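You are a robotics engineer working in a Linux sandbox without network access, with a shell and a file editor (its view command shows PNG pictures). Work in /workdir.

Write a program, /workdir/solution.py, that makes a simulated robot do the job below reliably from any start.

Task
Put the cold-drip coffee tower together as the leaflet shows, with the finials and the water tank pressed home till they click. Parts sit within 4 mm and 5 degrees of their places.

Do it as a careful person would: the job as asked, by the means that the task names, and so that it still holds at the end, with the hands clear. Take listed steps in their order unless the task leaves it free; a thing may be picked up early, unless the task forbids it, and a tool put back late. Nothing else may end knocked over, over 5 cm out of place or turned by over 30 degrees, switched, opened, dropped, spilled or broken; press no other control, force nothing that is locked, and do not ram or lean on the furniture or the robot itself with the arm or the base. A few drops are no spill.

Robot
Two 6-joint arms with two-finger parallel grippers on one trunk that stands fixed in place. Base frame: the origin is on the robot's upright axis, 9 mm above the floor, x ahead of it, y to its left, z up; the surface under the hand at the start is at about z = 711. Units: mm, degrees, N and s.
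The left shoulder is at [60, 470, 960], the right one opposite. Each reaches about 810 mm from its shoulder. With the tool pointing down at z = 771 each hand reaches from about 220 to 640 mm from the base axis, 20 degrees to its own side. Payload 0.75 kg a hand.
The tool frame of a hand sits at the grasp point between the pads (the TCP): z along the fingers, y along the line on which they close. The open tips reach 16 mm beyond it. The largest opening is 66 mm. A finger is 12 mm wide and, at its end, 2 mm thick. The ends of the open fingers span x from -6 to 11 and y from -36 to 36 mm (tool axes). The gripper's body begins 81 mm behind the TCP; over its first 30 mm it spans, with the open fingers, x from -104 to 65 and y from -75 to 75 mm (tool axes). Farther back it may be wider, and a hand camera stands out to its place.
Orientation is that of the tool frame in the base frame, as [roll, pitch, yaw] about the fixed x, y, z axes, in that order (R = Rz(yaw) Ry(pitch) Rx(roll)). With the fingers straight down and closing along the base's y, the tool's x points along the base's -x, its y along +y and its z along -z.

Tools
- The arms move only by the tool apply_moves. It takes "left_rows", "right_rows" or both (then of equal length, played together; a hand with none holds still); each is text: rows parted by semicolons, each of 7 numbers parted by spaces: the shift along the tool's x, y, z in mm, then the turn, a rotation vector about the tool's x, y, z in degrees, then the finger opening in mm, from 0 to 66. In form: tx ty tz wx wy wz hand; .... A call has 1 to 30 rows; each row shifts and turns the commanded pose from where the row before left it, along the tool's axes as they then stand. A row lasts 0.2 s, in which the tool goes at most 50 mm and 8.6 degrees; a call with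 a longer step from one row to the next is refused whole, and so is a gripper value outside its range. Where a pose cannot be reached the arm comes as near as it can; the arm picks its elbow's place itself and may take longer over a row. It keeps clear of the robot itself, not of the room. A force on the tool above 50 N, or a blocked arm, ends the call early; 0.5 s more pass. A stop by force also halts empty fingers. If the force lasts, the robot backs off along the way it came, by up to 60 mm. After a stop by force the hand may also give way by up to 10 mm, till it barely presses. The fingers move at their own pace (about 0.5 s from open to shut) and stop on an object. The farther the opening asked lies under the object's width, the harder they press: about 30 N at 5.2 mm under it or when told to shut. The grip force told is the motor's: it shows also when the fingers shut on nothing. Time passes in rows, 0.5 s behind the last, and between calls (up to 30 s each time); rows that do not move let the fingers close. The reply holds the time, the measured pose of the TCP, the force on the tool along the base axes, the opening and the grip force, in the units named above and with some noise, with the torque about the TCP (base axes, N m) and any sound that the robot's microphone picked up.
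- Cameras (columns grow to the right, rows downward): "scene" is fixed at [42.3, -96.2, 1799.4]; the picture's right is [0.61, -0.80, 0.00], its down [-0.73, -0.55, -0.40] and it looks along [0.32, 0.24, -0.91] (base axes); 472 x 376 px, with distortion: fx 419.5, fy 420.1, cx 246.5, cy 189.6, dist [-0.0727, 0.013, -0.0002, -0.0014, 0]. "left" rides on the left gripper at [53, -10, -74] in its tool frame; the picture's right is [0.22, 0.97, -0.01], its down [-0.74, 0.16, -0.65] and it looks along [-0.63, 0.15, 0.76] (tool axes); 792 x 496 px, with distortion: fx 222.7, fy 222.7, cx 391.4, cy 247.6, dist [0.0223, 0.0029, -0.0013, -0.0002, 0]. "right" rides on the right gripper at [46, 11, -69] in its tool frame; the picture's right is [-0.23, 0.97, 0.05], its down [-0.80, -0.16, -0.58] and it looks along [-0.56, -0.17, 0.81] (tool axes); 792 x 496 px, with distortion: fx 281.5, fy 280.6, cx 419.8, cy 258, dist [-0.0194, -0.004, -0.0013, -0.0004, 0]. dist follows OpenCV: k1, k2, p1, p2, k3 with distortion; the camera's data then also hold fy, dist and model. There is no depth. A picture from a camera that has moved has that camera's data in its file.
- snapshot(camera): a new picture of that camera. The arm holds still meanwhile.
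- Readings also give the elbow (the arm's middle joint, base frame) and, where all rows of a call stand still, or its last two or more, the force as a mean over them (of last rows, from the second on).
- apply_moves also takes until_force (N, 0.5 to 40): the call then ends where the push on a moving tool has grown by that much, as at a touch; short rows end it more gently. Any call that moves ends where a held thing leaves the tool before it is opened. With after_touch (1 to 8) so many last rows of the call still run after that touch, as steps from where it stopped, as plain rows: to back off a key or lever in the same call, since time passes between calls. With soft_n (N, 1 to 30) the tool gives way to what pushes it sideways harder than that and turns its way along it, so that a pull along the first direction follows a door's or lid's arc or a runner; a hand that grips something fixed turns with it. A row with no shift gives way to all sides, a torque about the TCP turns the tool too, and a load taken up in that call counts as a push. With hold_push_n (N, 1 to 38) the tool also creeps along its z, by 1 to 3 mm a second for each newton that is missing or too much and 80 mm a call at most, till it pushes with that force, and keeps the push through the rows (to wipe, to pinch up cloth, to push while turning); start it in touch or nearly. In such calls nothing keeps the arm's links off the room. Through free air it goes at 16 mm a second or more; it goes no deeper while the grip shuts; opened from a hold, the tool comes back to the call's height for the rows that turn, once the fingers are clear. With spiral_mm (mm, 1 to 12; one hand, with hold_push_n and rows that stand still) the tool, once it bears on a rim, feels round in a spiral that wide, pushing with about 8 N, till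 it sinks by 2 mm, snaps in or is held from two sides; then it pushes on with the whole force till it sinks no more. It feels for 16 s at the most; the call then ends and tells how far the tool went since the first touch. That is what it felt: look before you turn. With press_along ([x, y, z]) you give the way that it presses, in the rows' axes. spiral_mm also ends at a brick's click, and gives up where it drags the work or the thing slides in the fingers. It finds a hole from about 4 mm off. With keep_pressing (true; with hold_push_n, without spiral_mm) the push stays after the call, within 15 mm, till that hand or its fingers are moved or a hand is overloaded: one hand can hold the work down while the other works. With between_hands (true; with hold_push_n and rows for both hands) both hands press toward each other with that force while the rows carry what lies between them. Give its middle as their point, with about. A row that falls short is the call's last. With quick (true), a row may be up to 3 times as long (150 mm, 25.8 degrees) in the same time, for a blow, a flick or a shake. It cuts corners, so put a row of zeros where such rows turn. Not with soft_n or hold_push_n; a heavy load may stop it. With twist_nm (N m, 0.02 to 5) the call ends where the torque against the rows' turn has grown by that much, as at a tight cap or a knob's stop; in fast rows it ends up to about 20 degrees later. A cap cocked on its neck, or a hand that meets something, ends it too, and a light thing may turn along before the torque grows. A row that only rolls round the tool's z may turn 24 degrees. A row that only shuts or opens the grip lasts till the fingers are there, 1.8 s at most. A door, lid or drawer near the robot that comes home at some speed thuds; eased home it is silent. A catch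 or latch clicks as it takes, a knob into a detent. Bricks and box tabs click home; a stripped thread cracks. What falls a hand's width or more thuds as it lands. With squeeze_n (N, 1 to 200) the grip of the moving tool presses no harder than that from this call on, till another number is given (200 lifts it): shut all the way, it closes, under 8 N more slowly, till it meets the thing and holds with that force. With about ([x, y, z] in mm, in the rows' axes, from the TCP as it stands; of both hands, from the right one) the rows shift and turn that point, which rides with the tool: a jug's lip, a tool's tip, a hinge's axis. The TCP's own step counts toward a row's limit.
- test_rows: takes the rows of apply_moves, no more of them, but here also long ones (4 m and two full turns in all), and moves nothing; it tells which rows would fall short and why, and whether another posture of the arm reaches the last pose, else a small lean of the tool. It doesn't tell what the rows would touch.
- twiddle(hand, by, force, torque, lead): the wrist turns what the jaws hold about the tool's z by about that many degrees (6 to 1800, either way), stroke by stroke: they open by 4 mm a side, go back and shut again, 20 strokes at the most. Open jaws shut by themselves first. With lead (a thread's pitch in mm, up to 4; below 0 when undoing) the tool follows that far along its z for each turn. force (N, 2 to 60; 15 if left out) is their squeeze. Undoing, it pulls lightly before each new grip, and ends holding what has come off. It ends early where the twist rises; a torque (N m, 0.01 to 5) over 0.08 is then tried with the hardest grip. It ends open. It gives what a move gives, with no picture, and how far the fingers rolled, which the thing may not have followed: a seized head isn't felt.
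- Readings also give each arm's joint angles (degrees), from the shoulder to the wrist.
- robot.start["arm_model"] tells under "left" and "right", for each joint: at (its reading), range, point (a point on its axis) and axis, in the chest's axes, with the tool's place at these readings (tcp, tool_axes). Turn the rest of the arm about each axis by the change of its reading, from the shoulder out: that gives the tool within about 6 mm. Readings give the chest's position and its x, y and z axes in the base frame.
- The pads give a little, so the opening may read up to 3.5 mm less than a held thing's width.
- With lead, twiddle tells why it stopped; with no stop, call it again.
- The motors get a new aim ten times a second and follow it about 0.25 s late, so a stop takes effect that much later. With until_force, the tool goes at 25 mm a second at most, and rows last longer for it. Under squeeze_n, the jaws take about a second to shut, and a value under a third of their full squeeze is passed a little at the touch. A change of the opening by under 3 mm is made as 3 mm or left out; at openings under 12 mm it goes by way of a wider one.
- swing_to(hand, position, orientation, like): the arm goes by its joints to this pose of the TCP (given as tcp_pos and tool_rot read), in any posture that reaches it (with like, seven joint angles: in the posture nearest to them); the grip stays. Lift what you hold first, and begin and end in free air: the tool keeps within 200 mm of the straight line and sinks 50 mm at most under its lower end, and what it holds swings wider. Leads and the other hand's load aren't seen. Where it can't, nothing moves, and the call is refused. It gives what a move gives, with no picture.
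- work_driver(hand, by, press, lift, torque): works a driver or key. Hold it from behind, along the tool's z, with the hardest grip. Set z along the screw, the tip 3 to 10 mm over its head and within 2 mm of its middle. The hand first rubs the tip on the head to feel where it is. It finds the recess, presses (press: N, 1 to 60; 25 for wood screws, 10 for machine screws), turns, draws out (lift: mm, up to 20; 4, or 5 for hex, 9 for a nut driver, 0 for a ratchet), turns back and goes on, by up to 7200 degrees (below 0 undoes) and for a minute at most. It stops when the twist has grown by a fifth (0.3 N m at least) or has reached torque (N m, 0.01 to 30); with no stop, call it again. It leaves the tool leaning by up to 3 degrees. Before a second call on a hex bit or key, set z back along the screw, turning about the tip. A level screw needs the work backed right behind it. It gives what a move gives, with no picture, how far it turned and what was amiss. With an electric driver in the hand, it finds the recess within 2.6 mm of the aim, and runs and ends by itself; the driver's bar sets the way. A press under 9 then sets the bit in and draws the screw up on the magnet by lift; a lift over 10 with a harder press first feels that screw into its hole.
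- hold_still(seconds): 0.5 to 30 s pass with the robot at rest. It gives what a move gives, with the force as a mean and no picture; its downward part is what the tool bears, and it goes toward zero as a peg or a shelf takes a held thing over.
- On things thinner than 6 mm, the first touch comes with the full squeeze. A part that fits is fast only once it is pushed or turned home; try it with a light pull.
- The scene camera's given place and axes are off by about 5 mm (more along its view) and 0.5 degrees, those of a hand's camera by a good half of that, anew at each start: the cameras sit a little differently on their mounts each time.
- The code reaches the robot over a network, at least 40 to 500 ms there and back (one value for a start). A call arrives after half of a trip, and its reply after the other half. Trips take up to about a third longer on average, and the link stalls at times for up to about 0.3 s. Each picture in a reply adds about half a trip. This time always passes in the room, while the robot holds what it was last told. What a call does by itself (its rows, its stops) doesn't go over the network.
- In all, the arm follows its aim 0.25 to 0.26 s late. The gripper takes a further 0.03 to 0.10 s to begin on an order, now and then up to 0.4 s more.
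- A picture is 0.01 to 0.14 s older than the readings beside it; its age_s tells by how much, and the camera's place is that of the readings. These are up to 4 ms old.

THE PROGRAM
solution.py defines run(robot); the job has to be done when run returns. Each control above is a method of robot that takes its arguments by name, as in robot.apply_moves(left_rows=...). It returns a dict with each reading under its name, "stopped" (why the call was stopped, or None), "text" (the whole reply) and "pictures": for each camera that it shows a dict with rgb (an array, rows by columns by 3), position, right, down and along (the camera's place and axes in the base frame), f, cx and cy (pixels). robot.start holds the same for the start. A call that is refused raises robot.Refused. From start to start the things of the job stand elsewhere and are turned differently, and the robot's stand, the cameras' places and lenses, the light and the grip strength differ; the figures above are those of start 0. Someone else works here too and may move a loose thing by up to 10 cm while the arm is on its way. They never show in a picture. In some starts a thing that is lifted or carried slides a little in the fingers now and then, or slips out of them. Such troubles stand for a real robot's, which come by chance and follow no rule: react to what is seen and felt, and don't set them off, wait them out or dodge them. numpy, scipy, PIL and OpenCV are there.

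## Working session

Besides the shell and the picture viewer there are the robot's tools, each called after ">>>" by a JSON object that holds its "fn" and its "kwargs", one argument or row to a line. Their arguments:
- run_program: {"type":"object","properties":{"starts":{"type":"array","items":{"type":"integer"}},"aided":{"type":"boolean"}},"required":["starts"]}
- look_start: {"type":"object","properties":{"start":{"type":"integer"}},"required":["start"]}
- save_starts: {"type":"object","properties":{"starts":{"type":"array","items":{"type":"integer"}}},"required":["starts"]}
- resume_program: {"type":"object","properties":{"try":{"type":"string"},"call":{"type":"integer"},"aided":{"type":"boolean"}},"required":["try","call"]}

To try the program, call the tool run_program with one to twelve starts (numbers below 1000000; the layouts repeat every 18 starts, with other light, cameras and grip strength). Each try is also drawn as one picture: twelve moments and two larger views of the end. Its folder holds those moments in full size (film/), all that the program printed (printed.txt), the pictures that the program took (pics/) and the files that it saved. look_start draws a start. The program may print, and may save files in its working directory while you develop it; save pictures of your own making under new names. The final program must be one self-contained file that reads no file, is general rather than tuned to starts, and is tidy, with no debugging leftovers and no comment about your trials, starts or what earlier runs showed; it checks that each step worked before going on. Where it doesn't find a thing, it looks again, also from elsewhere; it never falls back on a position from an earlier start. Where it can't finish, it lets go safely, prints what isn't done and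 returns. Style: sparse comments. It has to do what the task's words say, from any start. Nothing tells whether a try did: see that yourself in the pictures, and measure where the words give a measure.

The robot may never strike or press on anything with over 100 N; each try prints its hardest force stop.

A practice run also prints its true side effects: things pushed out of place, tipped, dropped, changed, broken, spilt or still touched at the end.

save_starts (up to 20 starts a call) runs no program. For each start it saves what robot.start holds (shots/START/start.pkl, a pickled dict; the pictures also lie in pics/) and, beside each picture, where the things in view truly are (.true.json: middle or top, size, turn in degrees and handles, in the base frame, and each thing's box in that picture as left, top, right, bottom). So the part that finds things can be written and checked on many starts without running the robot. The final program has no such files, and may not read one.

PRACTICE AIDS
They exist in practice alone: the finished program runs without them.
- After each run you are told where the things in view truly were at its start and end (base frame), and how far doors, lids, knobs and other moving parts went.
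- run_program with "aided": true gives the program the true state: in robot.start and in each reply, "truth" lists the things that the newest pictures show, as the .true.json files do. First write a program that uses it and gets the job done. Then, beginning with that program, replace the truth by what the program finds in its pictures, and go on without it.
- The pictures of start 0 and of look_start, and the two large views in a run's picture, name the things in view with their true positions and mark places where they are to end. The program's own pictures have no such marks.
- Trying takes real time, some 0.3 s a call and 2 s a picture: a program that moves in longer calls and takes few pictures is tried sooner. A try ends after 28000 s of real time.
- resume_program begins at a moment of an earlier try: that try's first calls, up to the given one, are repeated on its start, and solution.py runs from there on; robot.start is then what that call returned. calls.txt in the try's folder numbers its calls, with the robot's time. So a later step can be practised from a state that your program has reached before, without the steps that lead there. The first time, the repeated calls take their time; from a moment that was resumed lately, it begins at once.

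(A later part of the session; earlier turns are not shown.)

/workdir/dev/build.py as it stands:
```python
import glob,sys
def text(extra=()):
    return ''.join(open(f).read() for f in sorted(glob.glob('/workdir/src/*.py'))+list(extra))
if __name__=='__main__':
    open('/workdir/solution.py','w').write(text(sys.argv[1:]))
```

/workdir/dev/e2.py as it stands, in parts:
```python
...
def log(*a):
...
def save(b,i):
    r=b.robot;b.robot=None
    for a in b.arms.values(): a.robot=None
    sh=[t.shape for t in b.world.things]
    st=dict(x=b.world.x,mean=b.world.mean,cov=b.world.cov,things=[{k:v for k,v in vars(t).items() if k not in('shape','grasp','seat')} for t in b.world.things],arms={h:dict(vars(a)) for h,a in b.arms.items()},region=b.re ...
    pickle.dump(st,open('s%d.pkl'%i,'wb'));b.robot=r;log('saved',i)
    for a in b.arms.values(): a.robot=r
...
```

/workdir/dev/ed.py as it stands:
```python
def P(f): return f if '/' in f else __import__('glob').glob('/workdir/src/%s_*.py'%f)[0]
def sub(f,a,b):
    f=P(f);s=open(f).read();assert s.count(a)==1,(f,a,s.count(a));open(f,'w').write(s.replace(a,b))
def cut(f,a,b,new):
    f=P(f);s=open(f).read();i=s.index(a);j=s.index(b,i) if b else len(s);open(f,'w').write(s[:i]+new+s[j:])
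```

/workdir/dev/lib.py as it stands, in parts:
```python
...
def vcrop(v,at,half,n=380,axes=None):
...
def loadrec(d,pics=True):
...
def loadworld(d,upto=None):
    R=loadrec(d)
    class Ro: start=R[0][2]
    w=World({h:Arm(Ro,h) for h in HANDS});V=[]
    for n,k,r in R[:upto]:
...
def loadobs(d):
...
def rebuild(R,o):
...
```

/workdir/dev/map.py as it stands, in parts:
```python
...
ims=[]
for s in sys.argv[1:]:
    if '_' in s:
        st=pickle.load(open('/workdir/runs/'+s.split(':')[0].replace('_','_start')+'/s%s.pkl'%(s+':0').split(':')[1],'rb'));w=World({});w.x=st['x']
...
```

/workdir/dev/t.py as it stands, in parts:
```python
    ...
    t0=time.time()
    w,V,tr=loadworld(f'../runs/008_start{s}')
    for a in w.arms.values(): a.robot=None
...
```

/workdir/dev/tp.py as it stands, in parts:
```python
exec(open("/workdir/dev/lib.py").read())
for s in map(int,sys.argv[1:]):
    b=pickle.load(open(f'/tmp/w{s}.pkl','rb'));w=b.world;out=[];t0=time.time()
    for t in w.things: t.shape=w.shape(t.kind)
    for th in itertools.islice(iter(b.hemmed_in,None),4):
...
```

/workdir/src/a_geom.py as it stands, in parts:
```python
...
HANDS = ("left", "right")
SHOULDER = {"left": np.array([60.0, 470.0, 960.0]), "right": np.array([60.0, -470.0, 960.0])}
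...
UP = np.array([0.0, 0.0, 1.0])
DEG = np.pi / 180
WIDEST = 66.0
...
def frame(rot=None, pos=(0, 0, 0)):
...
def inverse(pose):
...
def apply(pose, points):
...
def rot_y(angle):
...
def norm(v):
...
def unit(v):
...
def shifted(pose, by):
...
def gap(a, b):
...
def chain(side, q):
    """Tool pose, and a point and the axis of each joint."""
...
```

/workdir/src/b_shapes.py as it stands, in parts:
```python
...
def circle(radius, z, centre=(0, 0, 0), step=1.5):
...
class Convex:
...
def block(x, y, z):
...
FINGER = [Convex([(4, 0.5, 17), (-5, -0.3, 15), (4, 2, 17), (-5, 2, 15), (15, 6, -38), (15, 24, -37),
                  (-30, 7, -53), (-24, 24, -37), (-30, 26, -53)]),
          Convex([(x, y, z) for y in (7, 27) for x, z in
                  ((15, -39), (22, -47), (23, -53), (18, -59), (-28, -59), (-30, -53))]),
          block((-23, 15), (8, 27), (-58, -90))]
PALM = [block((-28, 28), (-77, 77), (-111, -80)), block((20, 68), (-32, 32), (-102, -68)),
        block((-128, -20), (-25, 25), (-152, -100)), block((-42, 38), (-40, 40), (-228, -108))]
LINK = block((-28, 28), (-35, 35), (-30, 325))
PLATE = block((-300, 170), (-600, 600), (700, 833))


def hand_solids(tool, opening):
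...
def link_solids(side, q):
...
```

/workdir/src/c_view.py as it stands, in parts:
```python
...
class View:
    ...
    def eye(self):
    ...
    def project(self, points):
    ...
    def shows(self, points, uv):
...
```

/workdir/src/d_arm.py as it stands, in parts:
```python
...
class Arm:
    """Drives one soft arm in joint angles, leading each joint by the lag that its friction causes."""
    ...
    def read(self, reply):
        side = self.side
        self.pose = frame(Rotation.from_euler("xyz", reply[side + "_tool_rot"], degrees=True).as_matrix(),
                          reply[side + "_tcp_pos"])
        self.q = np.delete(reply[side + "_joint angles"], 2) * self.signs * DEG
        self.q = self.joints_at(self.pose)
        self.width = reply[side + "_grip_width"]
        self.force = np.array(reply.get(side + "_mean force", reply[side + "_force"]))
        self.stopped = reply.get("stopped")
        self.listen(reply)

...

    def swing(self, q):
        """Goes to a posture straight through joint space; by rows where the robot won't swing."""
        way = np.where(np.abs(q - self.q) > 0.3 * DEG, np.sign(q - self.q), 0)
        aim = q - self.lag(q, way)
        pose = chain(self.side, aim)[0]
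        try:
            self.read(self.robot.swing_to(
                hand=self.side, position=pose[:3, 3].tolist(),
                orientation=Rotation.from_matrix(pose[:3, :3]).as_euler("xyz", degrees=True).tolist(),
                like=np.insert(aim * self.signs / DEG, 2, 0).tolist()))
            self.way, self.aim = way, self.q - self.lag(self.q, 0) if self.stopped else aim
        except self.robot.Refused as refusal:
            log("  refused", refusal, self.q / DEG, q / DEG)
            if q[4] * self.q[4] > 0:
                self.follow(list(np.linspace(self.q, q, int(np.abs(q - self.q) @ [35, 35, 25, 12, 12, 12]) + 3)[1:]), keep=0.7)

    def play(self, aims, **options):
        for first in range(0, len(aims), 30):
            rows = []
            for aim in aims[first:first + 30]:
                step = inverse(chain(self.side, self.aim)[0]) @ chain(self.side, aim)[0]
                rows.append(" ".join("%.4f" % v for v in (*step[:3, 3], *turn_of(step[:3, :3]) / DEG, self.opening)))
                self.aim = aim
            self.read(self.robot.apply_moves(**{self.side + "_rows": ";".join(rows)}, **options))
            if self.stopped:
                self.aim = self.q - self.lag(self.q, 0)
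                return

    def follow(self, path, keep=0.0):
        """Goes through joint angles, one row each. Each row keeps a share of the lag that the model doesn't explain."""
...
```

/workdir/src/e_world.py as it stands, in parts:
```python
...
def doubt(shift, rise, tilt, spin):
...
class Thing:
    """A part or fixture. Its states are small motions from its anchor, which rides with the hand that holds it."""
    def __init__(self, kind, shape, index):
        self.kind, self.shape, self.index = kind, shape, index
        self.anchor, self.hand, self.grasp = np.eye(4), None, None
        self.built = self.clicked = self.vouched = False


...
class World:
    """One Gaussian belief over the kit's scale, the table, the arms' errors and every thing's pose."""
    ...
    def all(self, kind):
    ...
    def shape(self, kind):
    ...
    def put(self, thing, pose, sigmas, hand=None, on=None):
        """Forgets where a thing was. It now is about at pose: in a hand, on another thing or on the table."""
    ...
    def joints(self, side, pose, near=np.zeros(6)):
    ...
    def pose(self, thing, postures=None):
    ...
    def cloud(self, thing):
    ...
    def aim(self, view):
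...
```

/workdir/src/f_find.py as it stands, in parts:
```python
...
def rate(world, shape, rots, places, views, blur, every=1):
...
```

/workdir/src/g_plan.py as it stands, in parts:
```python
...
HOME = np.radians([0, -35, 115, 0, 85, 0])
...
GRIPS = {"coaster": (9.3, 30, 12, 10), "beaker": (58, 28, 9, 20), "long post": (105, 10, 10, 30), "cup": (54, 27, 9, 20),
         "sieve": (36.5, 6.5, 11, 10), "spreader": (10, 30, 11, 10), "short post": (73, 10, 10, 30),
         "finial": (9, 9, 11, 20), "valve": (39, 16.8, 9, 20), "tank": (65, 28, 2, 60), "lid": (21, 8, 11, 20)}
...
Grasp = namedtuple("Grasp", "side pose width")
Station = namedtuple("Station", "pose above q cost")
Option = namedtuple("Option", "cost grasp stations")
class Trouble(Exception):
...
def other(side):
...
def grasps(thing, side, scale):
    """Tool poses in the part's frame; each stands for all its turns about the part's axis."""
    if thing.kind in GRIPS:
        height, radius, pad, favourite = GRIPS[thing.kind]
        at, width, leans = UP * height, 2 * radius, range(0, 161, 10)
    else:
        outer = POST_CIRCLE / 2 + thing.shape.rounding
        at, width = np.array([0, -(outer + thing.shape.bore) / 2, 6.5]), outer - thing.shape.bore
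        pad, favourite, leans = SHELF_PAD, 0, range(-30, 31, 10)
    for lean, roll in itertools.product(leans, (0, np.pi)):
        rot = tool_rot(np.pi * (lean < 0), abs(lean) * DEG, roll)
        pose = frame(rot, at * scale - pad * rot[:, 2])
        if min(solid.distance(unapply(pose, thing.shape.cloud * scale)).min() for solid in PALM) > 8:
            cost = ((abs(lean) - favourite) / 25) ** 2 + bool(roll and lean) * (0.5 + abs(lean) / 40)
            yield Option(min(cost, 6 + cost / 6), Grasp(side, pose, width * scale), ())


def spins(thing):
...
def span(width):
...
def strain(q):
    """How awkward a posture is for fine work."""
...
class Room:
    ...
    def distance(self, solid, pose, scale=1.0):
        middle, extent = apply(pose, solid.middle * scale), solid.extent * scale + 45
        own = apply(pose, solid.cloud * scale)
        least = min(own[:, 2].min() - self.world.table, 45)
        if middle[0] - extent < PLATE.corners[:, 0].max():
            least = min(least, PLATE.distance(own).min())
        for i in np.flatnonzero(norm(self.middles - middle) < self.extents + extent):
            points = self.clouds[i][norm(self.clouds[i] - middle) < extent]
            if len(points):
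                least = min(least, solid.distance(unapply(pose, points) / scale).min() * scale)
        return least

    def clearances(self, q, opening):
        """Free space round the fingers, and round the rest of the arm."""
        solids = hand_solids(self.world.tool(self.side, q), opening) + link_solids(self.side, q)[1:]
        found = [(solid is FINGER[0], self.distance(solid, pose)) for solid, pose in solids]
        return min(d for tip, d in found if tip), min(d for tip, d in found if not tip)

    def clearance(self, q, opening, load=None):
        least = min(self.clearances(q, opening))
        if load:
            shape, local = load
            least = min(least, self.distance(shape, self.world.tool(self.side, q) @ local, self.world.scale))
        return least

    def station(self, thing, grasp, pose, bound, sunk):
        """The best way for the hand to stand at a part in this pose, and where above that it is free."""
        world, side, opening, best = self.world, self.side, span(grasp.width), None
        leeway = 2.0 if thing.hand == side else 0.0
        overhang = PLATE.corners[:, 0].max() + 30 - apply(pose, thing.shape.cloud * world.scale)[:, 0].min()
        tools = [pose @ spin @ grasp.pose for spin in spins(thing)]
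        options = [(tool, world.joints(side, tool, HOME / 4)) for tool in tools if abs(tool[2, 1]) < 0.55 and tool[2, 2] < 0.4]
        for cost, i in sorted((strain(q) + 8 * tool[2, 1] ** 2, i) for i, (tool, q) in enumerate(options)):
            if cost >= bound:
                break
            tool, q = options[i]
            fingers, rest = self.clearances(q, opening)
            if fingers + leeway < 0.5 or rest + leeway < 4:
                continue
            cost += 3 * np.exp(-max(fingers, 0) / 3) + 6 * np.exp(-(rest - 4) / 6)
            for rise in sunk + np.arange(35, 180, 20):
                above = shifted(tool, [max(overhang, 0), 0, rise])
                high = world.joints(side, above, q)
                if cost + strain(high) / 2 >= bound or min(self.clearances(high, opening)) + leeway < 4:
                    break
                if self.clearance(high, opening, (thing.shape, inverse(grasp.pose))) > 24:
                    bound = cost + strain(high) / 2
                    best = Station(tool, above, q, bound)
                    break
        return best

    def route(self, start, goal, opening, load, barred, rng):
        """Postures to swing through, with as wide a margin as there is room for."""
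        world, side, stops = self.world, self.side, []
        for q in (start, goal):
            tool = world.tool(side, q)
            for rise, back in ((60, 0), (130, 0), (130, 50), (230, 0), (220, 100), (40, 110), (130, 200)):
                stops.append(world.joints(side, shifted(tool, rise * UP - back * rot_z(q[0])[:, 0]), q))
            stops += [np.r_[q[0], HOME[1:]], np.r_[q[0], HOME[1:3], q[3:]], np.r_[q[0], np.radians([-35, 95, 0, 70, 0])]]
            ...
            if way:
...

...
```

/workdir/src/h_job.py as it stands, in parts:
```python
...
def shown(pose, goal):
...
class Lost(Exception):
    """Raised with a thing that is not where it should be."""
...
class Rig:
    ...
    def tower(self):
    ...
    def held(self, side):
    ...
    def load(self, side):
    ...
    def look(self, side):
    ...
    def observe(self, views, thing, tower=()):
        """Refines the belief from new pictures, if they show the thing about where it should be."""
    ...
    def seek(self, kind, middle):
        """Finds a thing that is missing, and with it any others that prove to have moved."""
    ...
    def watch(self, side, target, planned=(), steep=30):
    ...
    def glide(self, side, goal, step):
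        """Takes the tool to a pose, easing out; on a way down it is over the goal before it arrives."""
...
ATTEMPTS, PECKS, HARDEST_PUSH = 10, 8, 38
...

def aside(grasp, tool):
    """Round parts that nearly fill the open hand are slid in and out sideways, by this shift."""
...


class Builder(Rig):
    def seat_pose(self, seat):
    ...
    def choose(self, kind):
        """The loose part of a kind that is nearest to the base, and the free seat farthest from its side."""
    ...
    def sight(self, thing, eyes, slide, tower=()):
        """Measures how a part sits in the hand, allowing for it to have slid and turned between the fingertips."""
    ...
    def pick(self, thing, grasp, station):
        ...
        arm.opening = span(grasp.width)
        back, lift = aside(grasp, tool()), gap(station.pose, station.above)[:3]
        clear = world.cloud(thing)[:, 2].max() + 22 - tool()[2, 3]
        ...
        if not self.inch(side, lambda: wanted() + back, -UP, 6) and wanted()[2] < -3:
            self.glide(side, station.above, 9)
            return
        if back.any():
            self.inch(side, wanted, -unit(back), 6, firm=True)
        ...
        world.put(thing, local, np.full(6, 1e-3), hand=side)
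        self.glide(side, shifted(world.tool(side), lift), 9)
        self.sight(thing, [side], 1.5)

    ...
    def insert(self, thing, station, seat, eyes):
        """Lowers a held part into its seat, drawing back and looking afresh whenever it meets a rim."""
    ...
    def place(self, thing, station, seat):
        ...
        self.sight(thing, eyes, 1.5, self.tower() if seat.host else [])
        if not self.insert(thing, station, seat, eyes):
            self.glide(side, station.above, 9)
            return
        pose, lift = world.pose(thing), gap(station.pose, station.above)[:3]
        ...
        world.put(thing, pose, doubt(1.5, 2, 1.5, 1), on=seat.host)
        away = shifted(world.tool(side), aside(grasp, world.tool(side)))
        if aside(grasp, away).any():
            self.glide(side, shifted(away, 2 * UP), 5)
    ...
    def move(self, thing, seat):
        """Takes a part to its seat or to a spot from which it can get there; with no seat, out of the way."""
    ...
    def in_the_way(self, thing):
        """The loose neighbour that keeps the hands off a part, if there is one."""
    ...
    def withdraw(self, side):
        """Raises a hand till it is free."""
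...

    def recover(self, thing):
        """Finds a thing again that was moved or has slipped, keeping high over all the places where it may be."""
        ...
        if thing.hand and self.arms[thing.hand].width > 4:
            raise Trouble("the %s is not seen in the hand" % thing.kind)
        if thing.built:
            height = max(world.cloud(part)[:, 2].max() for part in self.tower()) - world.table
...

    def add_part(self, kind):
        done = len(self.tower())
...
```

>>> {"fn": "save_starts", "kwargs": {
  "starts": [18,19,20,21,22,23,24,25,26,27,28,29,31,32,33,34,35]
}}

```text
shots/18: start.pkl, pics/000_scene.true.json, pics/000_right.true.json, pics/000_left.true.json
shots/19: start.pkl, pics/000_scene.true.json, pics/000_right.true.json, pics/000_left.true.json
shots/20: start.pkl, pics/000_scene.true.json, pics/000_right.true.json, pics/000_left.true.json
shots/21: start.pkl, pics/000_scene.true.json, pics/000_right.true.json, pics/000_left.true.json
shots/22: start.pkl, pics/000_scene.true.json, pics/000_right.true.json, pics/000_left.true.json
shots/23: start.pkl, pics/000_scene.true.json, pics/000_right.true.json, pics/000_left.true.json
shots/24: start.pkl, pics/000_scene.true.json, pics/000_right.true.json, pics/000_left.true.json
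shots/25: start.pkl, pics/000_scene.true.json, pics/000_right.true.json, pics/000_left.true.json
shots/26: start.pkl, pics/000_scene.true.json, pics/000_right.true.json, pics/000_left.true.json
shots/27: start.pkl, pics/000_scene.true.json, pics/000_right.true.json, pics/000_left.true.json
shots/28: start.pkl, pics/000_scene.true.json, pics/000_right.true.json, pics/000_left.true.json
shots/29: start.pkl, pics/000_scene.true.json, pics/000_right.true.json, pics/000_left.true.json
shots/31: start.pkl, pics/000_scene.true.json, pics/000_right.true.json, pics/000_left.true.json
shots/32: start.pkl, pics/000_scene.true.json, pics/000_right.true.json, pics/000_left.true.json
shots/33: start.pkl, pics/000_scene.true.json, pics/000_right.true.json, pics/000_left.true.json
shots/34: start.pkl, pics/000_scene.true.json, pics/000_right.true.json, pics/000_left.true.json
shots/35: start.pkl, pics/000_scene.true.json, pics/000_right.true.json, pics/000_left.true.json
```

```bash
cd /workdir/dev && python3 - <<'E'
import json,glob,numpy as np
def T(s):
    f=glob.glob(f'../shots/{s}/pics/*scene.true.json')
    if not f: return None
    j=json.load(open(f[0]));j=j if isinstance(j,list) else j.get('things',j)
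    C=np.array([t['centre'] for t in j]);b=[t for t in j if t['name']=='tower base']
    return np.round(b[0]['centre']).tolist() if b else None,'x %d..%d y %d..%d'%(C[:,0].min(),C[:,0].max(),C[:,1].min(),C[:,1].max()),j[C[:,0].argmin()]['name']
for s in range(18): print(s,T(s),T(s+18))
E
```

```text
0 ([432.0, 189.0, 724.0], 'x 253..543 y -304..625', 'valve shelf') ([432.0, 189.0, 724.0], 'x 253..543 y -304..625', 'valve shelf')
1 ([411.0, 17.0, 732.0], 'x 249..570 y -382..410', 'valve shelf') ([411.0, 17.0, 732.0], 'x 249..570 y -382..410', 'valve shelf')
2 ([342.0, -107.0, 736.0], 'x 212..542 y -516..231', 'drip spreader') ([342.0, -107.0, 736.0], 'x 212..542 y -516..231', 'drip spreader')
3 ([347.0, 1.0, 723.0], 'x 209..556 y -396..425', 'drip spreader') ([347.0, 1.0, 723.0], 'x 209..556 y -396..405', 'drip spreader')
4 ([401.0, 112.0, 741.0], 'x 210..638 y -267..588', 'cork coaster') ([401.0, 112.0, 741.0], 'x 210..638 y -267..588', 'cork coaster')
5 ([409.0, 161.0, 731.0], 'x 225..624 y -208..578', 'cork coaster') ([409.0, 161.0, 731.0], 'x 225..624 y -208..577', 'cork coaster')
6 ([426.0, 65.0, 732.0], 'x 223..504 y -459..491', 'drip valve') ([426.0, 65.0, 732.0], 'x 223..504 y -459..491', 'drip valve')
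7 ([476.0, 20.0, 728.0], 'x 237..611 y -423..412', 'coffee beaker') ([476.0, 20.0, 728.0], 'x 237..611 y -423..412', 'coffee beaker')
8 ([337.0, -19.0, 726.0], 'x 281..674 y -477..411', 'coffee beaker') ([337.0, -19.0, 726.0], 'x 281..674 y -477..411', 'coffee beaker')
9 ([403.0, 14.0, 723.0], 'x 279..553 y -402..485', 'valve shelf') ([403.0, 14.0, 723.0], 'x 279..553 y -401..485', 'valve shelf')
10 ([322.0, 41.0, 737.0], 'x 214..626 y -438..367', 'cork coaster') ([322.0, 41.0, 737.0], 'x 214..626 y -438..367', 'cork coaster')
11 ([350.0, 73.0, 735.0], 'x 257..659 y -370..599', 'grounds cup') ([350.0, 73.0, 735.0], 'x 257..659 y -370..599', 'grounds cup')
12 None None
13 ([366.0, -53.0, 739.0], 'x 205..554 y -474..369', 'drip valve') ([366.0, -53.0, 739.0], 'x 205..554 y -474..369', 'drip valve')
14 ([338.0, -3.0, 727.0], 'x 209..588 y -364..366', 'coffee beaker') ([338.0, -3.0, 727.0], 'x 209..588 y -364..366', 'coffee beaker')
15 ([378.0, -124.0, 723.0], 'x 240..656 y -520..287', 'cork coaster') ([378.0, -124.0, 723.0], 'x 240..640 y -520..287', 'cork coaster')
16 ([362.0, 40.0, 731.0], 'x 265..594 y -298..429', 'cork coaster') ([362.0, 40.0, 731.0], 'x 266..594 y -298..429', 'cork coaster')
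17 ([309.0, -83.0, 723.0], 'x 254..572 y -503..343', 'coffee beaker') ([309.0, -83.0, 723.0], 'x 254..572 y -503..343', 'coffee beaker')
```

```bash
cd /workdir/dev && export OMP_NUM_THREADS=1 OPENBLAS_NUM_THREADS=1 && python3 - <<'E'
exec(open('/workdir/dev/ed.py').read())
sub('b','''        block((-128, -20), (-25, 25), (-152, -100)), block((-42, 38), (-40, 40), (-228, -108))]
''','''        Convex([(x, y, z) for y in (-25, 25) for x, z in ((-20, -81), (-80, -83), (-128, -104), (-128, -152), (-20, -152))]),
        block((-42, 38), (-40, 40), (-228, -108))]
''')
sub('b','''PLATE = block((-300, 170), (-600, 600), (700, 833))
''','''# The plate that carries the arms juts out over the table, and the robot keeps its hands a margin away from it.
PLATE_EDGE, PLATE_MARGIN = 170, 14
PLATE = block((-300, PLATE_EDGE), (-600, 600), (768, 833))
''')
sub('d','''        self.stopped = reply.get("stopped")
''','''        self.stopped = reply.get("stopped") or side + " hand out of reach" in reply.get("text", "")
''')
cut('d','        except self.robot.Refused as refusal:','    def play','''        except self.robot.Refused as refusal:
            log("  refused", refusal, self.q / DEG, q / DEG)
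            if np.abs(q - self.q).max() > 40 * DEG and splits:
                self.swing(max(np.linspace(self.q, q, 6)[2:4], key=lambda stop: abs(stop[4])), splits - 1)
                if not self.stopped:
                    self.swing(q, splits - 1)
            elif q[4] * self.q[4] > 0:
                self.follow(list(np.linspace(self.q, q, int(np.abs(q - self.q) @ [35, 35, 25, 12, 12, 12]) + 3)[1:]), keep=0.7)

''')
sub('d','''    def swing(self, q):
        """Goes to a posture straight through joint space; by rows where the robot won't swing."""''','''    def swing(self, q, splits=2):
        """Goes to a posture straight through joint space; in parts or by rows where the robot won't swing."""''')
sub('e','''        self.anchor, self.hand, self.grasp = np.eye(4), None, None
''','''        self.anchor, self.hand, self.grasp, self.failed = np.eye(4), None, None, []
''')
sub('g','''"pose above q cost")''','''"pose above slide q cost")''')
sub('g','''            yield Option(min(cost, 6 + cost / 6), Grasp(side, pose, width * scale), ())''','''            failures = sum(old.side == side and norm(gap(old.pose, pose)[3:]) < 15 * DEG for old in thing.failed)
            yield Option(min(cost, 6 + cost / 6) + 2 * failures, Grasp(side, pose, width * scale), ())''')
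sub('g','PLATE.corners[:, 0].max():','PLATE_EDGE:')
cut('g','    def clearances(','    def clearance(','''    def off_plate(self, q, opening):
        tool = chain(self.side, q)[0]
        if PLATE.distance(tool[:3, 3]) > 280:
            return np.inf
        return min(PLATE.distance(apply(pose, solid.cloud)).min() for solid, pose in hand_solids(tool, opening)) - PLATE_MARGIN

    def clearances(self, q, opening):
        """Free space round the fingers, and round the rest of the arm."""
        solids = hand_solids(self.world.tool(self.side, q), opening) + link_solids(self.side, q)[1:]
        found = [(solid is FINGER[0], self.distance(solid, pose)) for solid, pose in solids]
        return min(d for tip, d in found if tip), min(self.off_plate(q, opening), *(d for tip, d in found if not tip))

''')
cut('g','    def station(','    def route(','''    def slide(self, thing, grasp, tool, q):
        """The level shift by which the hand goes in and out round a part that nearly fills it or lies by the plate."""
        back = unit(np.cross(tool[:3, 1], UP))
        back *= np.sign(back[0] if tool[0, 3] < PLATE_EDGE + 110 else back @ (SHOULDER[self.side] - tool[:3, 3]))
        for far in [16 * (grasp.width > WIDEST - 7)] + [30, 45, 60] * (thing.kind in GRIPS):
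            column = (self.world.joints(self.side, shifted(tool, far * back + rise * UP), q) for rise in range(0, 120, 20))
            if tool[0, 3] > PLATE_EDGE + 170 or all(self.off_plate(at, span(grasp.width)) > 4 for at in column):
                return far * back
        return None

    def station(self, thing, grasp, pose, bound, sunk):
        """The best way for the hand to stand at a part in this pose, and where above that it is free."""
        world, side, opening, best = self.world, self.side, span(grasp.width), None
        leeway = 2.0 if thing.hand == side else 0.0
        overhang = PLATE_EDGE + 30 - apply(pose, thing.shape.cloud * world.scale)[:, 0].min()
        tools = [pose @ spin @ grasp.pose for spin in spins(thing)]
        options = [(tool, world.joints(side, tool, HOME / 2)) for tool in tools if abs(tool[2, 1]) < 0.55 and tool[2, 2] < 0.4]
        for cost, i in sorted((strain(q) + 8 * tool[2, 1] ** 2, i) for i, (tool, q) in enumerate(options)):
            if cost >= bound:
                break
            tool, q = options[i]
            fingers, rest = self.clearances(q, opening)
            slide = self.slide(thing, grasp, tool, q) if fingers + leeway >= 0.5 and rest + leeway >= 4 else None
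            if slide is None or slide.any() and min(self.clearances(world.joints(side, shifted(tool, slide), q), opening)) < -leeway:
                continue
            cost += 3 * np.exp(-max(fingers, 0) / 3) + 6 * np.exp(-(rest - 4) / 6) + max(0, norm(slide) - 16) / 15
            for rise in sunk + np.arange(35, 180, 20):
                above = shifted(tool, [max(overhang, slide[0], 0), 0, rise])
                high = world.joints(side, above, q)
                if cost + strain(high) / 2 >= bound or min(self.clearances(high, opening)) + leeway < 4:
                    break
                if self.clearance(high, opening, (thing.shape, inverse(grasp.pose))) > 24:
                    bound = cost + strain(high) / 2
                    best = Station(tool, above, slide, q, bound)
                    break
        return best

''')
cut('h','def aside(','class Builder','')
sub('h','back, lift = aside(grasp, tool()), gap','back, lift = station.slide, gap')
sub('h','''            self.glide(side, station.above, 9)
            return
        if back.any():''','''            thing.failed.append(grasp)
            self.glide(side, station.above, 9)
            return
        if back.any():''')
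sub('h','''        self.glide(side, shifted(world.tool(side), lift), 9)
        self.sight(thing, [side], 1.5)''','''        start = world.tool(side)
        if norm(back) > 20:
            self.glide(side, shifted(start, back + 6 * UP), 5)
        self.glide(side, shifted(start, lift), 9)
        self.sight(thing, [side], 1.5)''')
sub('h','''        away = shifted(world.tool(side), aside(grasp, world.tool(side)))
        if aside(grasp, away).any():''','''        away = shifted(world.tool(side), station.slide)
        if station.slide.any():''')
sub('h','''        if not self.insert(thing, station, seat, eyes):
''','''        if not self.insert(thing, station, seat, eyes):
            thing.failed.append(grasp)
''')
sub('h','''    def recover(self, thing):''','''    def seek_in_hand(self, thing):
        """Finds how a part sits that has slid or turned far between the fingers."""
        world, side, tips = self.world, thing.hand, frame(None, 10 * UP)
        eyes = HANDS if self.watch(other(side), world.cloud(thing).mean(0), steep=20) else [side]
        self.arms[side].rest()
        views, tool, best = [self.look(eye) for eye in eyes], world.tool(side), [world.local(thing)]
        for blur, shift, tilt in ((5, 14, 0.3), (3, 4, 0.08), (1.5, 1.2, 0.025)):
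            poses = np.array([tool @ tips @ frame(rot_y(tilt * t), [shift * x, 0, shift * z]) @ inverse(tips) @ local
                              for local, (x, z, t) in zip(itertools.cycle(best), self.rng.normal(size=(4000, 3)))])
            best = inverse(tool) @ poses[np.argsort(-rate(world, thing.shape, poses[:, :3, :3], poses[:, :3, 3], views, blur))[:30]]
        world.put(thing, best[0], doubt(1.5, 1.5, 2, 2), hand=side)
        thing.grasp = thing.grasp._replace(width=self.arms[side].width + 0.5)
        log("  refound", shown(world.local(thing), inverse(thing.grasp.pose)))
        self.observe(views, thing)

    def recover(self, thing):''')
sub('h','''            raise Trouble("the %s is not seen in the hand" % thing.kind)
''','''            self.seek_in_hand(thing)
            self.withdraw(thing.hand)
            return
''')
cut('h','    def add_part(',None,'''    def advance(self, kind):
        """Makes the next move toward getting a part of this kind into the tower."""
        thing, seat = self.choose(kind)
        mover = self.held("left") or self.held("right") or self.in_the_way(thing) or thing
        regrasp = mover.hand and any(grasp is mover.grasp for grasp in mover.failed)
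        try:
            self.move(mover, seat if mover is thing and not regrasp else None)
        except Trouble as trouble:
            log("  TROUBLE", trouble)
            raise Lost(mover) from trouble

    def add_part(self, kind):
        done = len(self.tower())
        for _ in range(ATTEMPTS):
            if all(thing.built for thing in self.world.all(kind)) and not self.seek(kind, self.world.pose(self.base)[:3, 3]):
                raise Trouble("the %s is nowhere in sight" % kind)
            try:
                self.advance(kind)
            except Lost as lost:
                self.recover(*lost.args)
            if len(self.tower()) > done:
                return
        raise Trouble("the %s does not go into its place" % kind)
''')
sub('/workdir/dev/tp.py',"""for s in map(int,sys.argv[1:]):
    b=pickle.load(open(f'/tmp/w{s}.pkl','rb'));""","""for s in sys.argv[1:]:
    b=loadstate(s) if '_' in s else pickle.load(open(f'/tmp/w{s}.pkl','rb'));""")
sub('/workdir/dev/tp.py',"t.shape=w.shape(t.kind)","t.shape=w.shape(t.kind);t.failed=[]")
open('/workdir/dev/lib.py','a').write('''def loadstate(s):
    st=pickle.load(open('/workdir/runs/'+s.split(':')[0].replace('_','_start')+'/s%s.pkl'%(s+':0').split(':')[1],'rb'));b=Builder.__new__(Builder);b.robot=None;b.arms={}
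    for h,d in st['arms'].items(): a=b.arms[h]=Arm.__new__(Arm);vars(a).update(d)
    w=b.world=World(b.arms);w.x,w.mean,w.cov=st['x'],st['mean'],st['cov']
    for d in st['things']: t=Thing(d['kind'],w.shape(d['kind']),d['index']);vars(t).update(d);w.things.append(t)
    b.rng=np.random.default_rng(1);b.base=w.things[0];b.region=st['region'];b.mat=st['mat'];return b
''')
sub('/workdir/dev/e2.py',"'grasp','seat')","'grasp','seat','failed')")
E
(timeout 550 python3 tp.py 017_2 0 1 2 3 4 5 > /tmp/a.txt 2>&1 &  timeout 550 python3 tp.py 6 7 8 9 10 11 > /tmp/b.txt 2>&1; wait); cat /tmp/a.txt /tmp/b.txt
```

```text
017_2 21s [368. -10.] sie l30:4> l10:3 | spr NOPLAN | tak l90u:10
0 29s [428. 188.] cor r20:5> l0:3 | spr l40:9 | fil r50:18 | fil r10:4> l10:3 | fil r10:4> l10:3 | tak l80:3 | lid r10:1> l20:1
1 14s [407.  19.] tak l90:5
2 17s [ 353. -109.] sie l0:1> r10:4 | tak l60:1
3 13s [351.   3.] BLOCK tank 9 | tak l50:2
4 20s [400. 111.] cor r40:11 | vaf l30u:10 | fil r10u:4> l10:4 | fil r40u:9 | tak l100:9
5 26s [410. 162.] cor r30u:6> l10:3 | fif l30:12 | spr r50:9 | fil r30:7> l10:3 | fil r10u:4> l10:3 | tak l50:2 | lid r20:2> l20:1
6 24s [424.  66.] fif r30:11 | vaf r10u:4> l20:7 | fil r10u:3> l10:4 | tak l60:2
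7 21s [477.  19.] sie r20:2> l20:4 | vaf r30u:13> l20:8 | fil r50:15 | tak l50:1
8 16s [336. -22.] tak l60:1
9 19s [398.  14.] PARK finial 10 | tak l50:2
10 13s [323.  43.] tak l80:2
11 12s [352.  70.] fil r40:9 | tak l80:3
```

```bash
cd /workdir && echo /workdir/runs/017_start1/s17.pkl > dev/resume.txt && python3 dev/build.py dev/rec.py dev/e2.py && sed -n '850,857p' runs/017_start1/calls.txt | cut -c1-120; tail -1 runs/017_start1/calls.txt | cut -c1-100
```

```text
850 1018.4 s apply_moves
851 1019.6 s apply_moves
852 1019.7 s snapshot
853 1020.0 s snapshot
854 1023.0 s swing_to
855 1024.2 s swing_to
856 1026.3 s swing_to
857 1027.4 s hold_still
868 1043.2 s swing_to
```

>>> {"fn": "resume_program", "kwargs": {
  "try": "017_start1",
  "call": 851,
  "aided": true
}}

```text
start 1: the program ran to its end; ended at 1118 s after 80 calls; force stops 0; side effects: none; picture: runs/020_start1/film.png
truly, at the start (base frame, mm): tower base middle [411.0, 17.0, 732.0], turned -88.0 degrees; cork coaster middle [404.0, -382.0, 725.0], turned -139.0 degrees; coffee beaker middle [334.0, 333.0, 755.0], turned -111.0 degrees; long tower post middle [570.0, 254.0, 804.0], turned -101.0 degrees; short tower post middle [456.0, 185.0, 784.0], turned -82.0 degrees; long tower post middle [561.0, 203.0, 804.0], turned -101.0 degrees; short tower post middle [472.0, 220.0, 784.0], turned -101.0 degrees; long tower post middle [551.0, 152.0, 804.0], turned -101.0 degrees; short tower post middle [482.0, 271.0, 784.0], turned -101.0 degrees; filter shelf middle [403.0, -240.0, 724.0], turned -115.0 degrees; valve shelf middle [249.0, -175.0, 724.0], turned -87.0 degrees; grounds cup middle [264.0, 90.0, 752.0], turned 18.0 degrees; steel sieve middle [345.0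, 177.0, 741.0], turned 21.0 degrees; drip spreader middle [523.0, -246.0, 728.0], turned 78.0 degrees; drip valve middle [320.0, 410.0, 743.0], turned -168.0 degrees; tank lid middle [282.0, -368.0, 733.0], turned 81.0 degrees
truly, at the end (base frame, mm): tower base middle [411.0, 17.0, 732.0], turned -88.0 degrees; cork coaster middle [411.0, 18.0, 747.0], turned 160.0 degrees; coffee beaker middle [411.0, 18.0, 789.0], turned 142.0 degrees; long tower post middle [378.0, 70.0, 802.0], turned -114.0 degrees; short tower post middle [473.0, 20.0, 912.0], turned -142.0 degrees; long tower post middle [382.0, -37.0, 802.0], turned -174.0 degrees; short tower post middle [381.0, -37.0, 912.0], turned 169.0 degrees; long tower post middle [473.0, 19.0, 802.0], turned -144.0 degrees; short tower post middle [378.0, 70.0, 912.0], turned -171.0 degrees; filter shelf middle [403.0, 31.0, 852.0], turned 31.0 degrees; valve shelf middle [404.0, 4.0, 950.0], turned 152.0 degrees; grounds cup middle [412.0, 17.0, 872.0], turned 78.0 degrees; drip spreader middle [412.0, 17.0, 907.0], turned 64.0 degrees; drip valve middle [412.0, 18.0, 953.0], turned -167.0 degrees; tank lid middle [411.0, 18.0, 1057.0], turned 7.0 degrees; brass finial middle [381.0, -37.0, 964.0], turned -94.0 degrees
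done; cpu 11
```

```bash
cd /workdir/runs && d=$(ls -d 019*) && echo $d && grep -v -E "^\S+ +(inch|glide|near|searched)" $d/log.txt | head -70 | cut -c1-150
```

```text
ls: cannot access '019*': No such file or directory
```

```bash
cd /workdir/runs && grep -v -E "^\S+ +(inch|glide|near|searched)" 020_start1/log.txt | head -70 | cut -c1-150; ls 020_start1/film
```

```text
0/1019 TANK left lean 90  cost 4.6
5/1019   obs tank 0.82 tower 1.00 
7/1028   obs tank 0.85 tower 1.00 
13/1036   grip 56.1 of 56.0 [ 0.4 -0.5 -0.1 -0.   0.  -0.2]
15/1039   obs tank 0.54 tower 1.00 
15/1039   in hand [ 0.3 -0.3 -0.6 -0.  -0.2 -0.3]
21/1039   obs tank 0.66 tower 1.08 
21/1039   in hand [ 0.3 -2.1  2.   0.6 -2.3 -2.3]
24/1050   obs tank 0.53 tower 1.10 
24/1050   in hand [ 0.6 -2.1  1.8  0.6 -2.1 -2.2]
31/1058   at 0 [ 0.8  0.5 -0.8  0.4  0.6 -0.1]
32/1059       press [-0.3  0.1 -1.6 -0.   0.   0. ] [0.3 1.4 1.5] 56.1  
33/1060       press [-0.1 -0.4 -2.4  0.1 -0.2 -0. ] [0.3 0.3 6.8] 56.1  
34/1062       press [-0.1 -0.4 -2.7  0.2 -0.3 -0.1] [ 1.1 -2.3 11.7] 56.1  
35/1063       press [-0.5 -0.2 -3.5 -0.2 -0.4 -0.2] [ 0.4 -2.8 16.6] 56.1 heard: snap 
41/1068   obs tank 0.90 tower 1.04 
41/1068   end [-0.5  0.7 -5.3  0.  -0.7  0. ]
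41/1068 saved 18
41/1068 LID right lean 30  cost 2.7
47/1068   obs lid 1.00 tower 1.00 
49/1081   obs lid 0.95 tower 1.00 
55/1087   grip 14.7 of 16.0 [ 0.3 -0.5 -0.5 -0.4 -0.3 -0.1]
57/1089   obs lid 0.74 tower 1.00 
57/1089   in hand [-0.3  0.1 -0.6 -0.3 -0.1 -0.1]
63/1089   obs lid 0.66 tower 0.83 
63/1089   in hand [-0.5  0.  -0.7  0.  -0.2 -0.3]
66/1100   obs lid 0.69 tower 0.80 
66/1100   in hand [-0.3  0.  -0.7 -0.   0.1 -0.2]
71/1107   at 0 [ 0.5  0.1  0.  -0.4  0.5 -0.5]
73/1107   obs lid 0.75 tower 0.79 
73/1107   in hand [-0.3  0.  -0.8 -0.   0.  -0.2]
73/1107   seen at [ 0.6 -0.1  0.2 -0.3  0.5  0. ]
78/1111   obs lid 0.85 tower 0.81 
78/1111   end [ 0.6 -0.  -0.7  0.3  0.1  0. ]
78/1111 saved 19
00_0s.png
01_35s.png
02_70s.png
03_141s.png
04_198s.png
05_277s.png
06_383s.png
07_525s.png
08_719s.png
09_843s.png
10_983s.png
11_1118s.png
```

```bash
cd /workdir/dev && export OMP_NUM_THREADS=1 OPENBLAS_NUM_THREADS=1 && python3 - <<'E'
exec(open('/workdir/dev/ed.py').read())
sub('/workdir/dev/lib.py','''    class Ro: start=R[0][2]
    w=World({h:Arm(Ro,h) for h in HANDS});w.x=o''','''    class Ro: start={**R[0][2],'pictures':{h:dict(right=[1,0,0],down=[0,1,0],along=[0,0,1],position=[0,0,0]) for h in HANDS}}
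    w=World({h:Arm(Ro,h) for h in HANDS})
    for h in HANDS: w.arms[h].mount=o['mounts'][h]
    w.x=o''')
E
python3 show.py 020_1:21,39,70,78:-70
```

```text
(no output)
```

View /workdir/v/a.png

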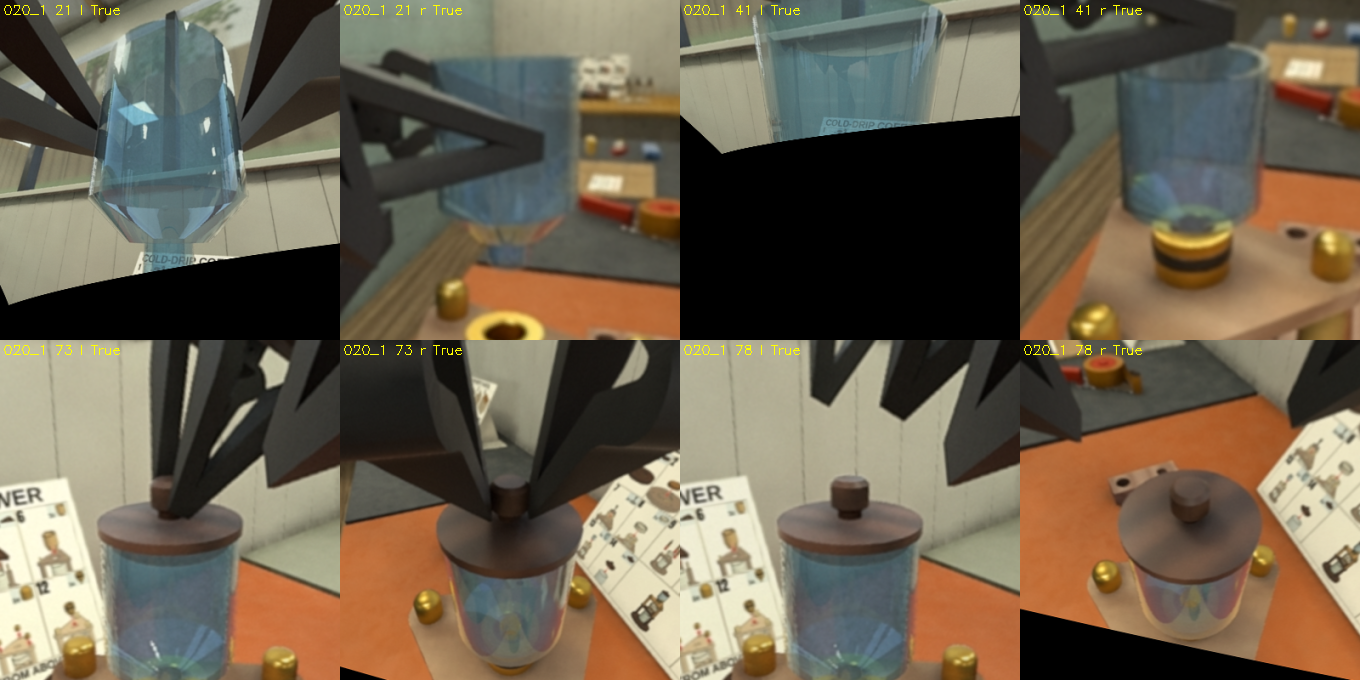

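```bash
cd /workdir/dev && export OMP_NUM_THREADS=1 OPENBLAS_NUM_THREADS=1 && cat prof.py; python3 show.py 020_1:5,7,15,24,41:75
```

```text
"""prof.py kinds runs... : (r,z) vote map of circular edges + silhouettes"""
exec(open("/workdir/dev/lib.py").read())
cnt=collections.Counter();kinds=sys.argv[1].split(',');acc={}
for d in sys.argv[2:]:
    d='/workdir/runs/'+d.replace('_','_start');R=loadrec(d,False)
    for o in loadobs(d):
        k=o['things'][o['wanted'][0]][0]
        cnt[d,k]+=1
        if k not in kinds or not o["ok"] or cnt[d,k]>9: continue
        w,V,W=rebuild(R,o);t=W[0];w.loosen(t.index,doubt(1.5,1.5 if t.hand or t.built else .3,1,.01) if not t.hand else doubt(1.5,1.5,1,1));w.fit(V,[t]);T=w.pose(t);sh=t.shape
        st=.25;r,z=np.meshgrid(np.arange(0,sh.radius+3,st),np.arange(-3,sh.height+3,st));A=acc.setdefault(k,np.zeros((4,)+r.shape))
        for v in V:
            eye=unapply(T,v.eye)/w.scale;wt=min(v.focal[0]/norm(eye-sh.middle),2)**2;b=bearing(eye);sil=np.arccos((r/np.hypot(*eye[:2])).clip(0,1))
            for a,ch in [(b+x+0*r,0) for x in np.arange(0,6.28,.4)]+[(b+sil,1),(b-sil,1)]:
                P=np.float32(apply(T,np.dstack([r*np.cos(a),r*np.sin(a),z])*w.scale));tg=np.float32((np.dstack([-np.sin(a),np.cos(a),0*a]) if ch==0 else UP+0*P)@T[:3,:3].T);uv=v.project(P);m=v.shows(P,uv)*wt
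                A[ch]+=v.support(uv,v.normals(P,tg,uv),.5).clip(0)*m;A[ch+2]+=m
ims=[]
for k,A in acc.items():
    im=np.dstack([0*A[0],A[0]/(A[2]+1)*1.6,A[1]/(A[3]+1)*1.4]);Z=2 if SHAPES[k].height<100 else 1;im=cv2.resize((im.clip(0,1)*255).astype('u1'),None,fx=Z,fy=Z)[::-1].copy();f=lambda r,z:(r*4*Z+Z/2,im.shape[0]-1-(z+3)*4*Z-Z/2)
    dots(im,np.array([f(r,z) for r,z,_ in SHAPES[k].profile]),(255,200,200),1.5)
    for z in range(0,int(SHAPES[k].height)+3,10): cv2.putText(im,'_%d'%z,(0,int(f(0,z)[1])),0,.35,(255,255,255))
    ims.append(im)
H=max(i.shape[0] for i in ims);cv2.imwrite('../v/a.png',np.hstack([np.pad(i,((H-i.shape[0],0),(0,4),(0,0))) for i in ims]))
```

View /workdir/v/a.png

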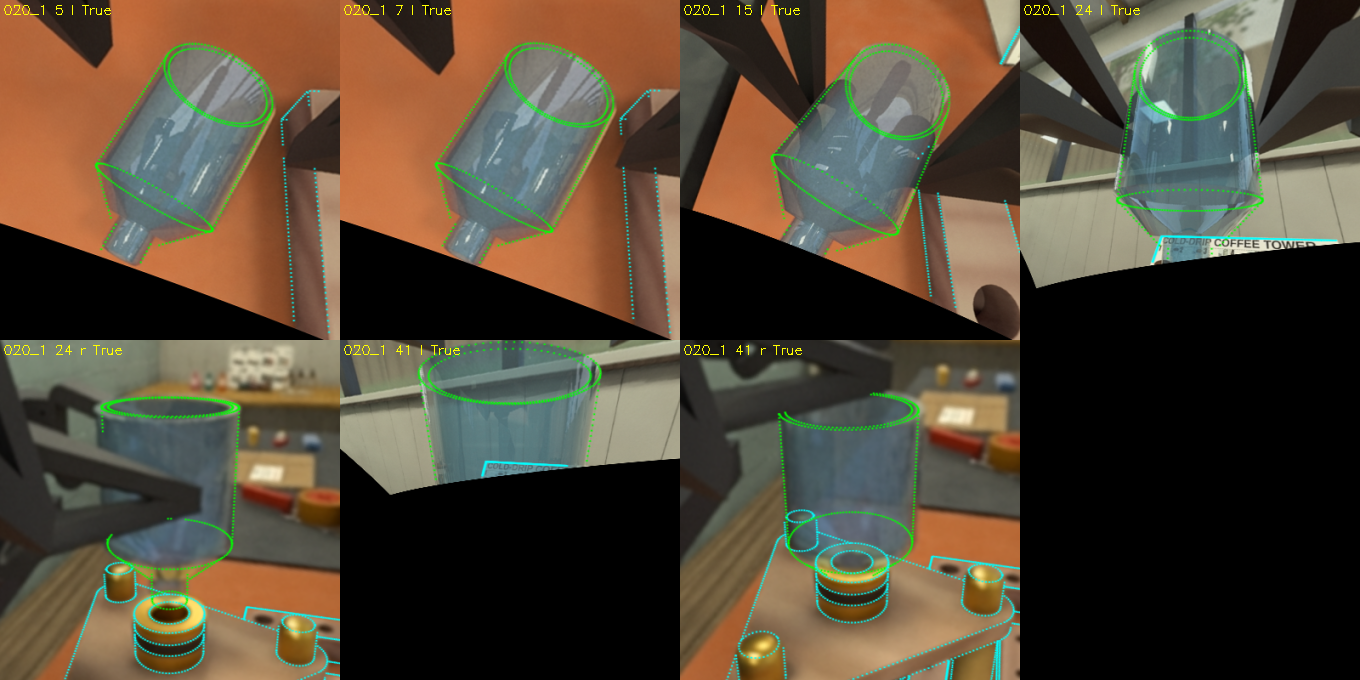

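```bash
cd /workdir/dev && export OMP_NUM_THREADS=1 OPENBLAS_NUM_THREADS=1 && cat > t4.py <<'E'
exec(open("/workdir/dev/lib.py").read())
ims=[]
def crop(w,v,t):
    T=w.pose(t);mid=apply(T,UP*45*w.scale);x=unit(np.cross(T[:3,2],v.eye-mid))
    im,to=vcrop(v,mid,52*w.scale,728,(x,-T[:3,2]));im=im[:,364-238:364+238].astype('f4');m=im.mean((0,1));im=((im-m)*2.2+128).clip(0,255).astype('u1').copy()
    for z in range(0,100,10):
        y=int(364-(z-45)*7);cv2.putText(im,'_%d'%z,(0,y),0,.4,(255,255,255))
        for r in range(-30,31,10): cv2.circle(im,(238+r*7,y),1,(0,255,0),-1)
    return im
d='../runs/020_start1';R=loadrec(d,False)
for o in loadobs(d):
    if o['n'] in (7,): w,V,W=rebuild(R,o);ims.append(crop(w,V[0],W[0]))
for s in (3,6,9):
    w0,V,tr=loadworld(f'../runs/008_start{s}');w=pickle.load(open(f'/tmp/w{s}.pkl','rb')).world
    t=w.all('tank')[0];T=w.pose(t);at=apply(T,UP*45)
    for v in V: w.aim(v)
    v=min(V,key=lambda v:norm(v.eye-at)+1e3*(1-v.shows(w.cloud(t),v.project(w.cloud(t))).mean())+600*abs(unit(v.eye-at)@T[:3,2]));ims.append(crop(w,v,t))
cv2.imwrite('../v/a.png',np.hstack(ims))
E
python3 t4.py
```

```text
(no output)
```

View /workdir/v/a.png

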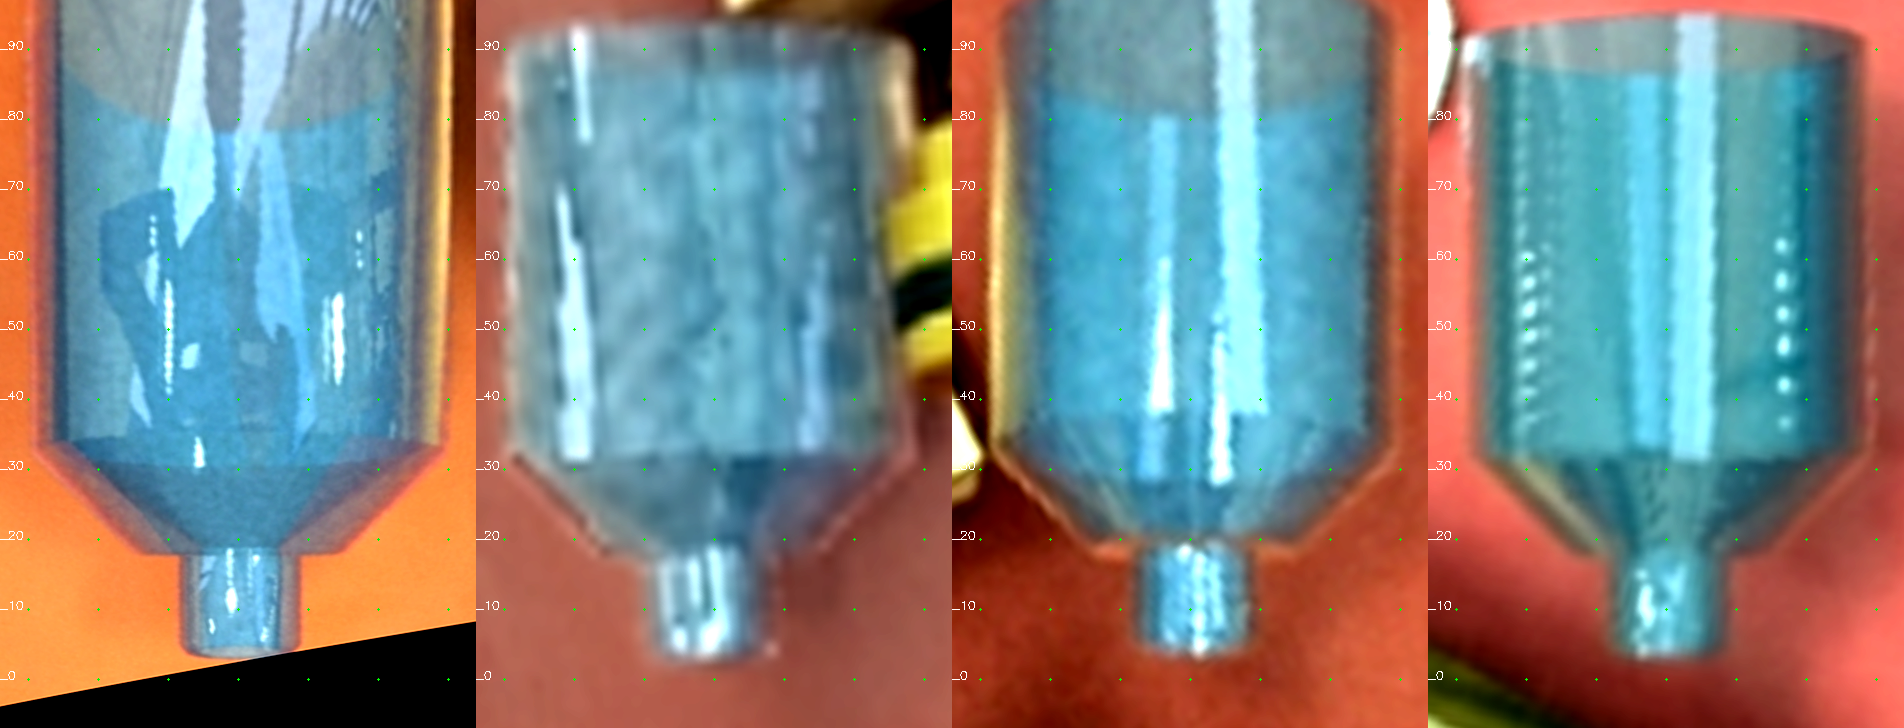

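```bash
cd /workdir/dev && export OMP_NUM_THREADS=1 OPENBLAS_NUM_THREADS=1 && timeout 560 python3 prof.py "beaker,cup,valve,lid,finial" 017_1 020_1 017_2
```

```text
(no output)
```

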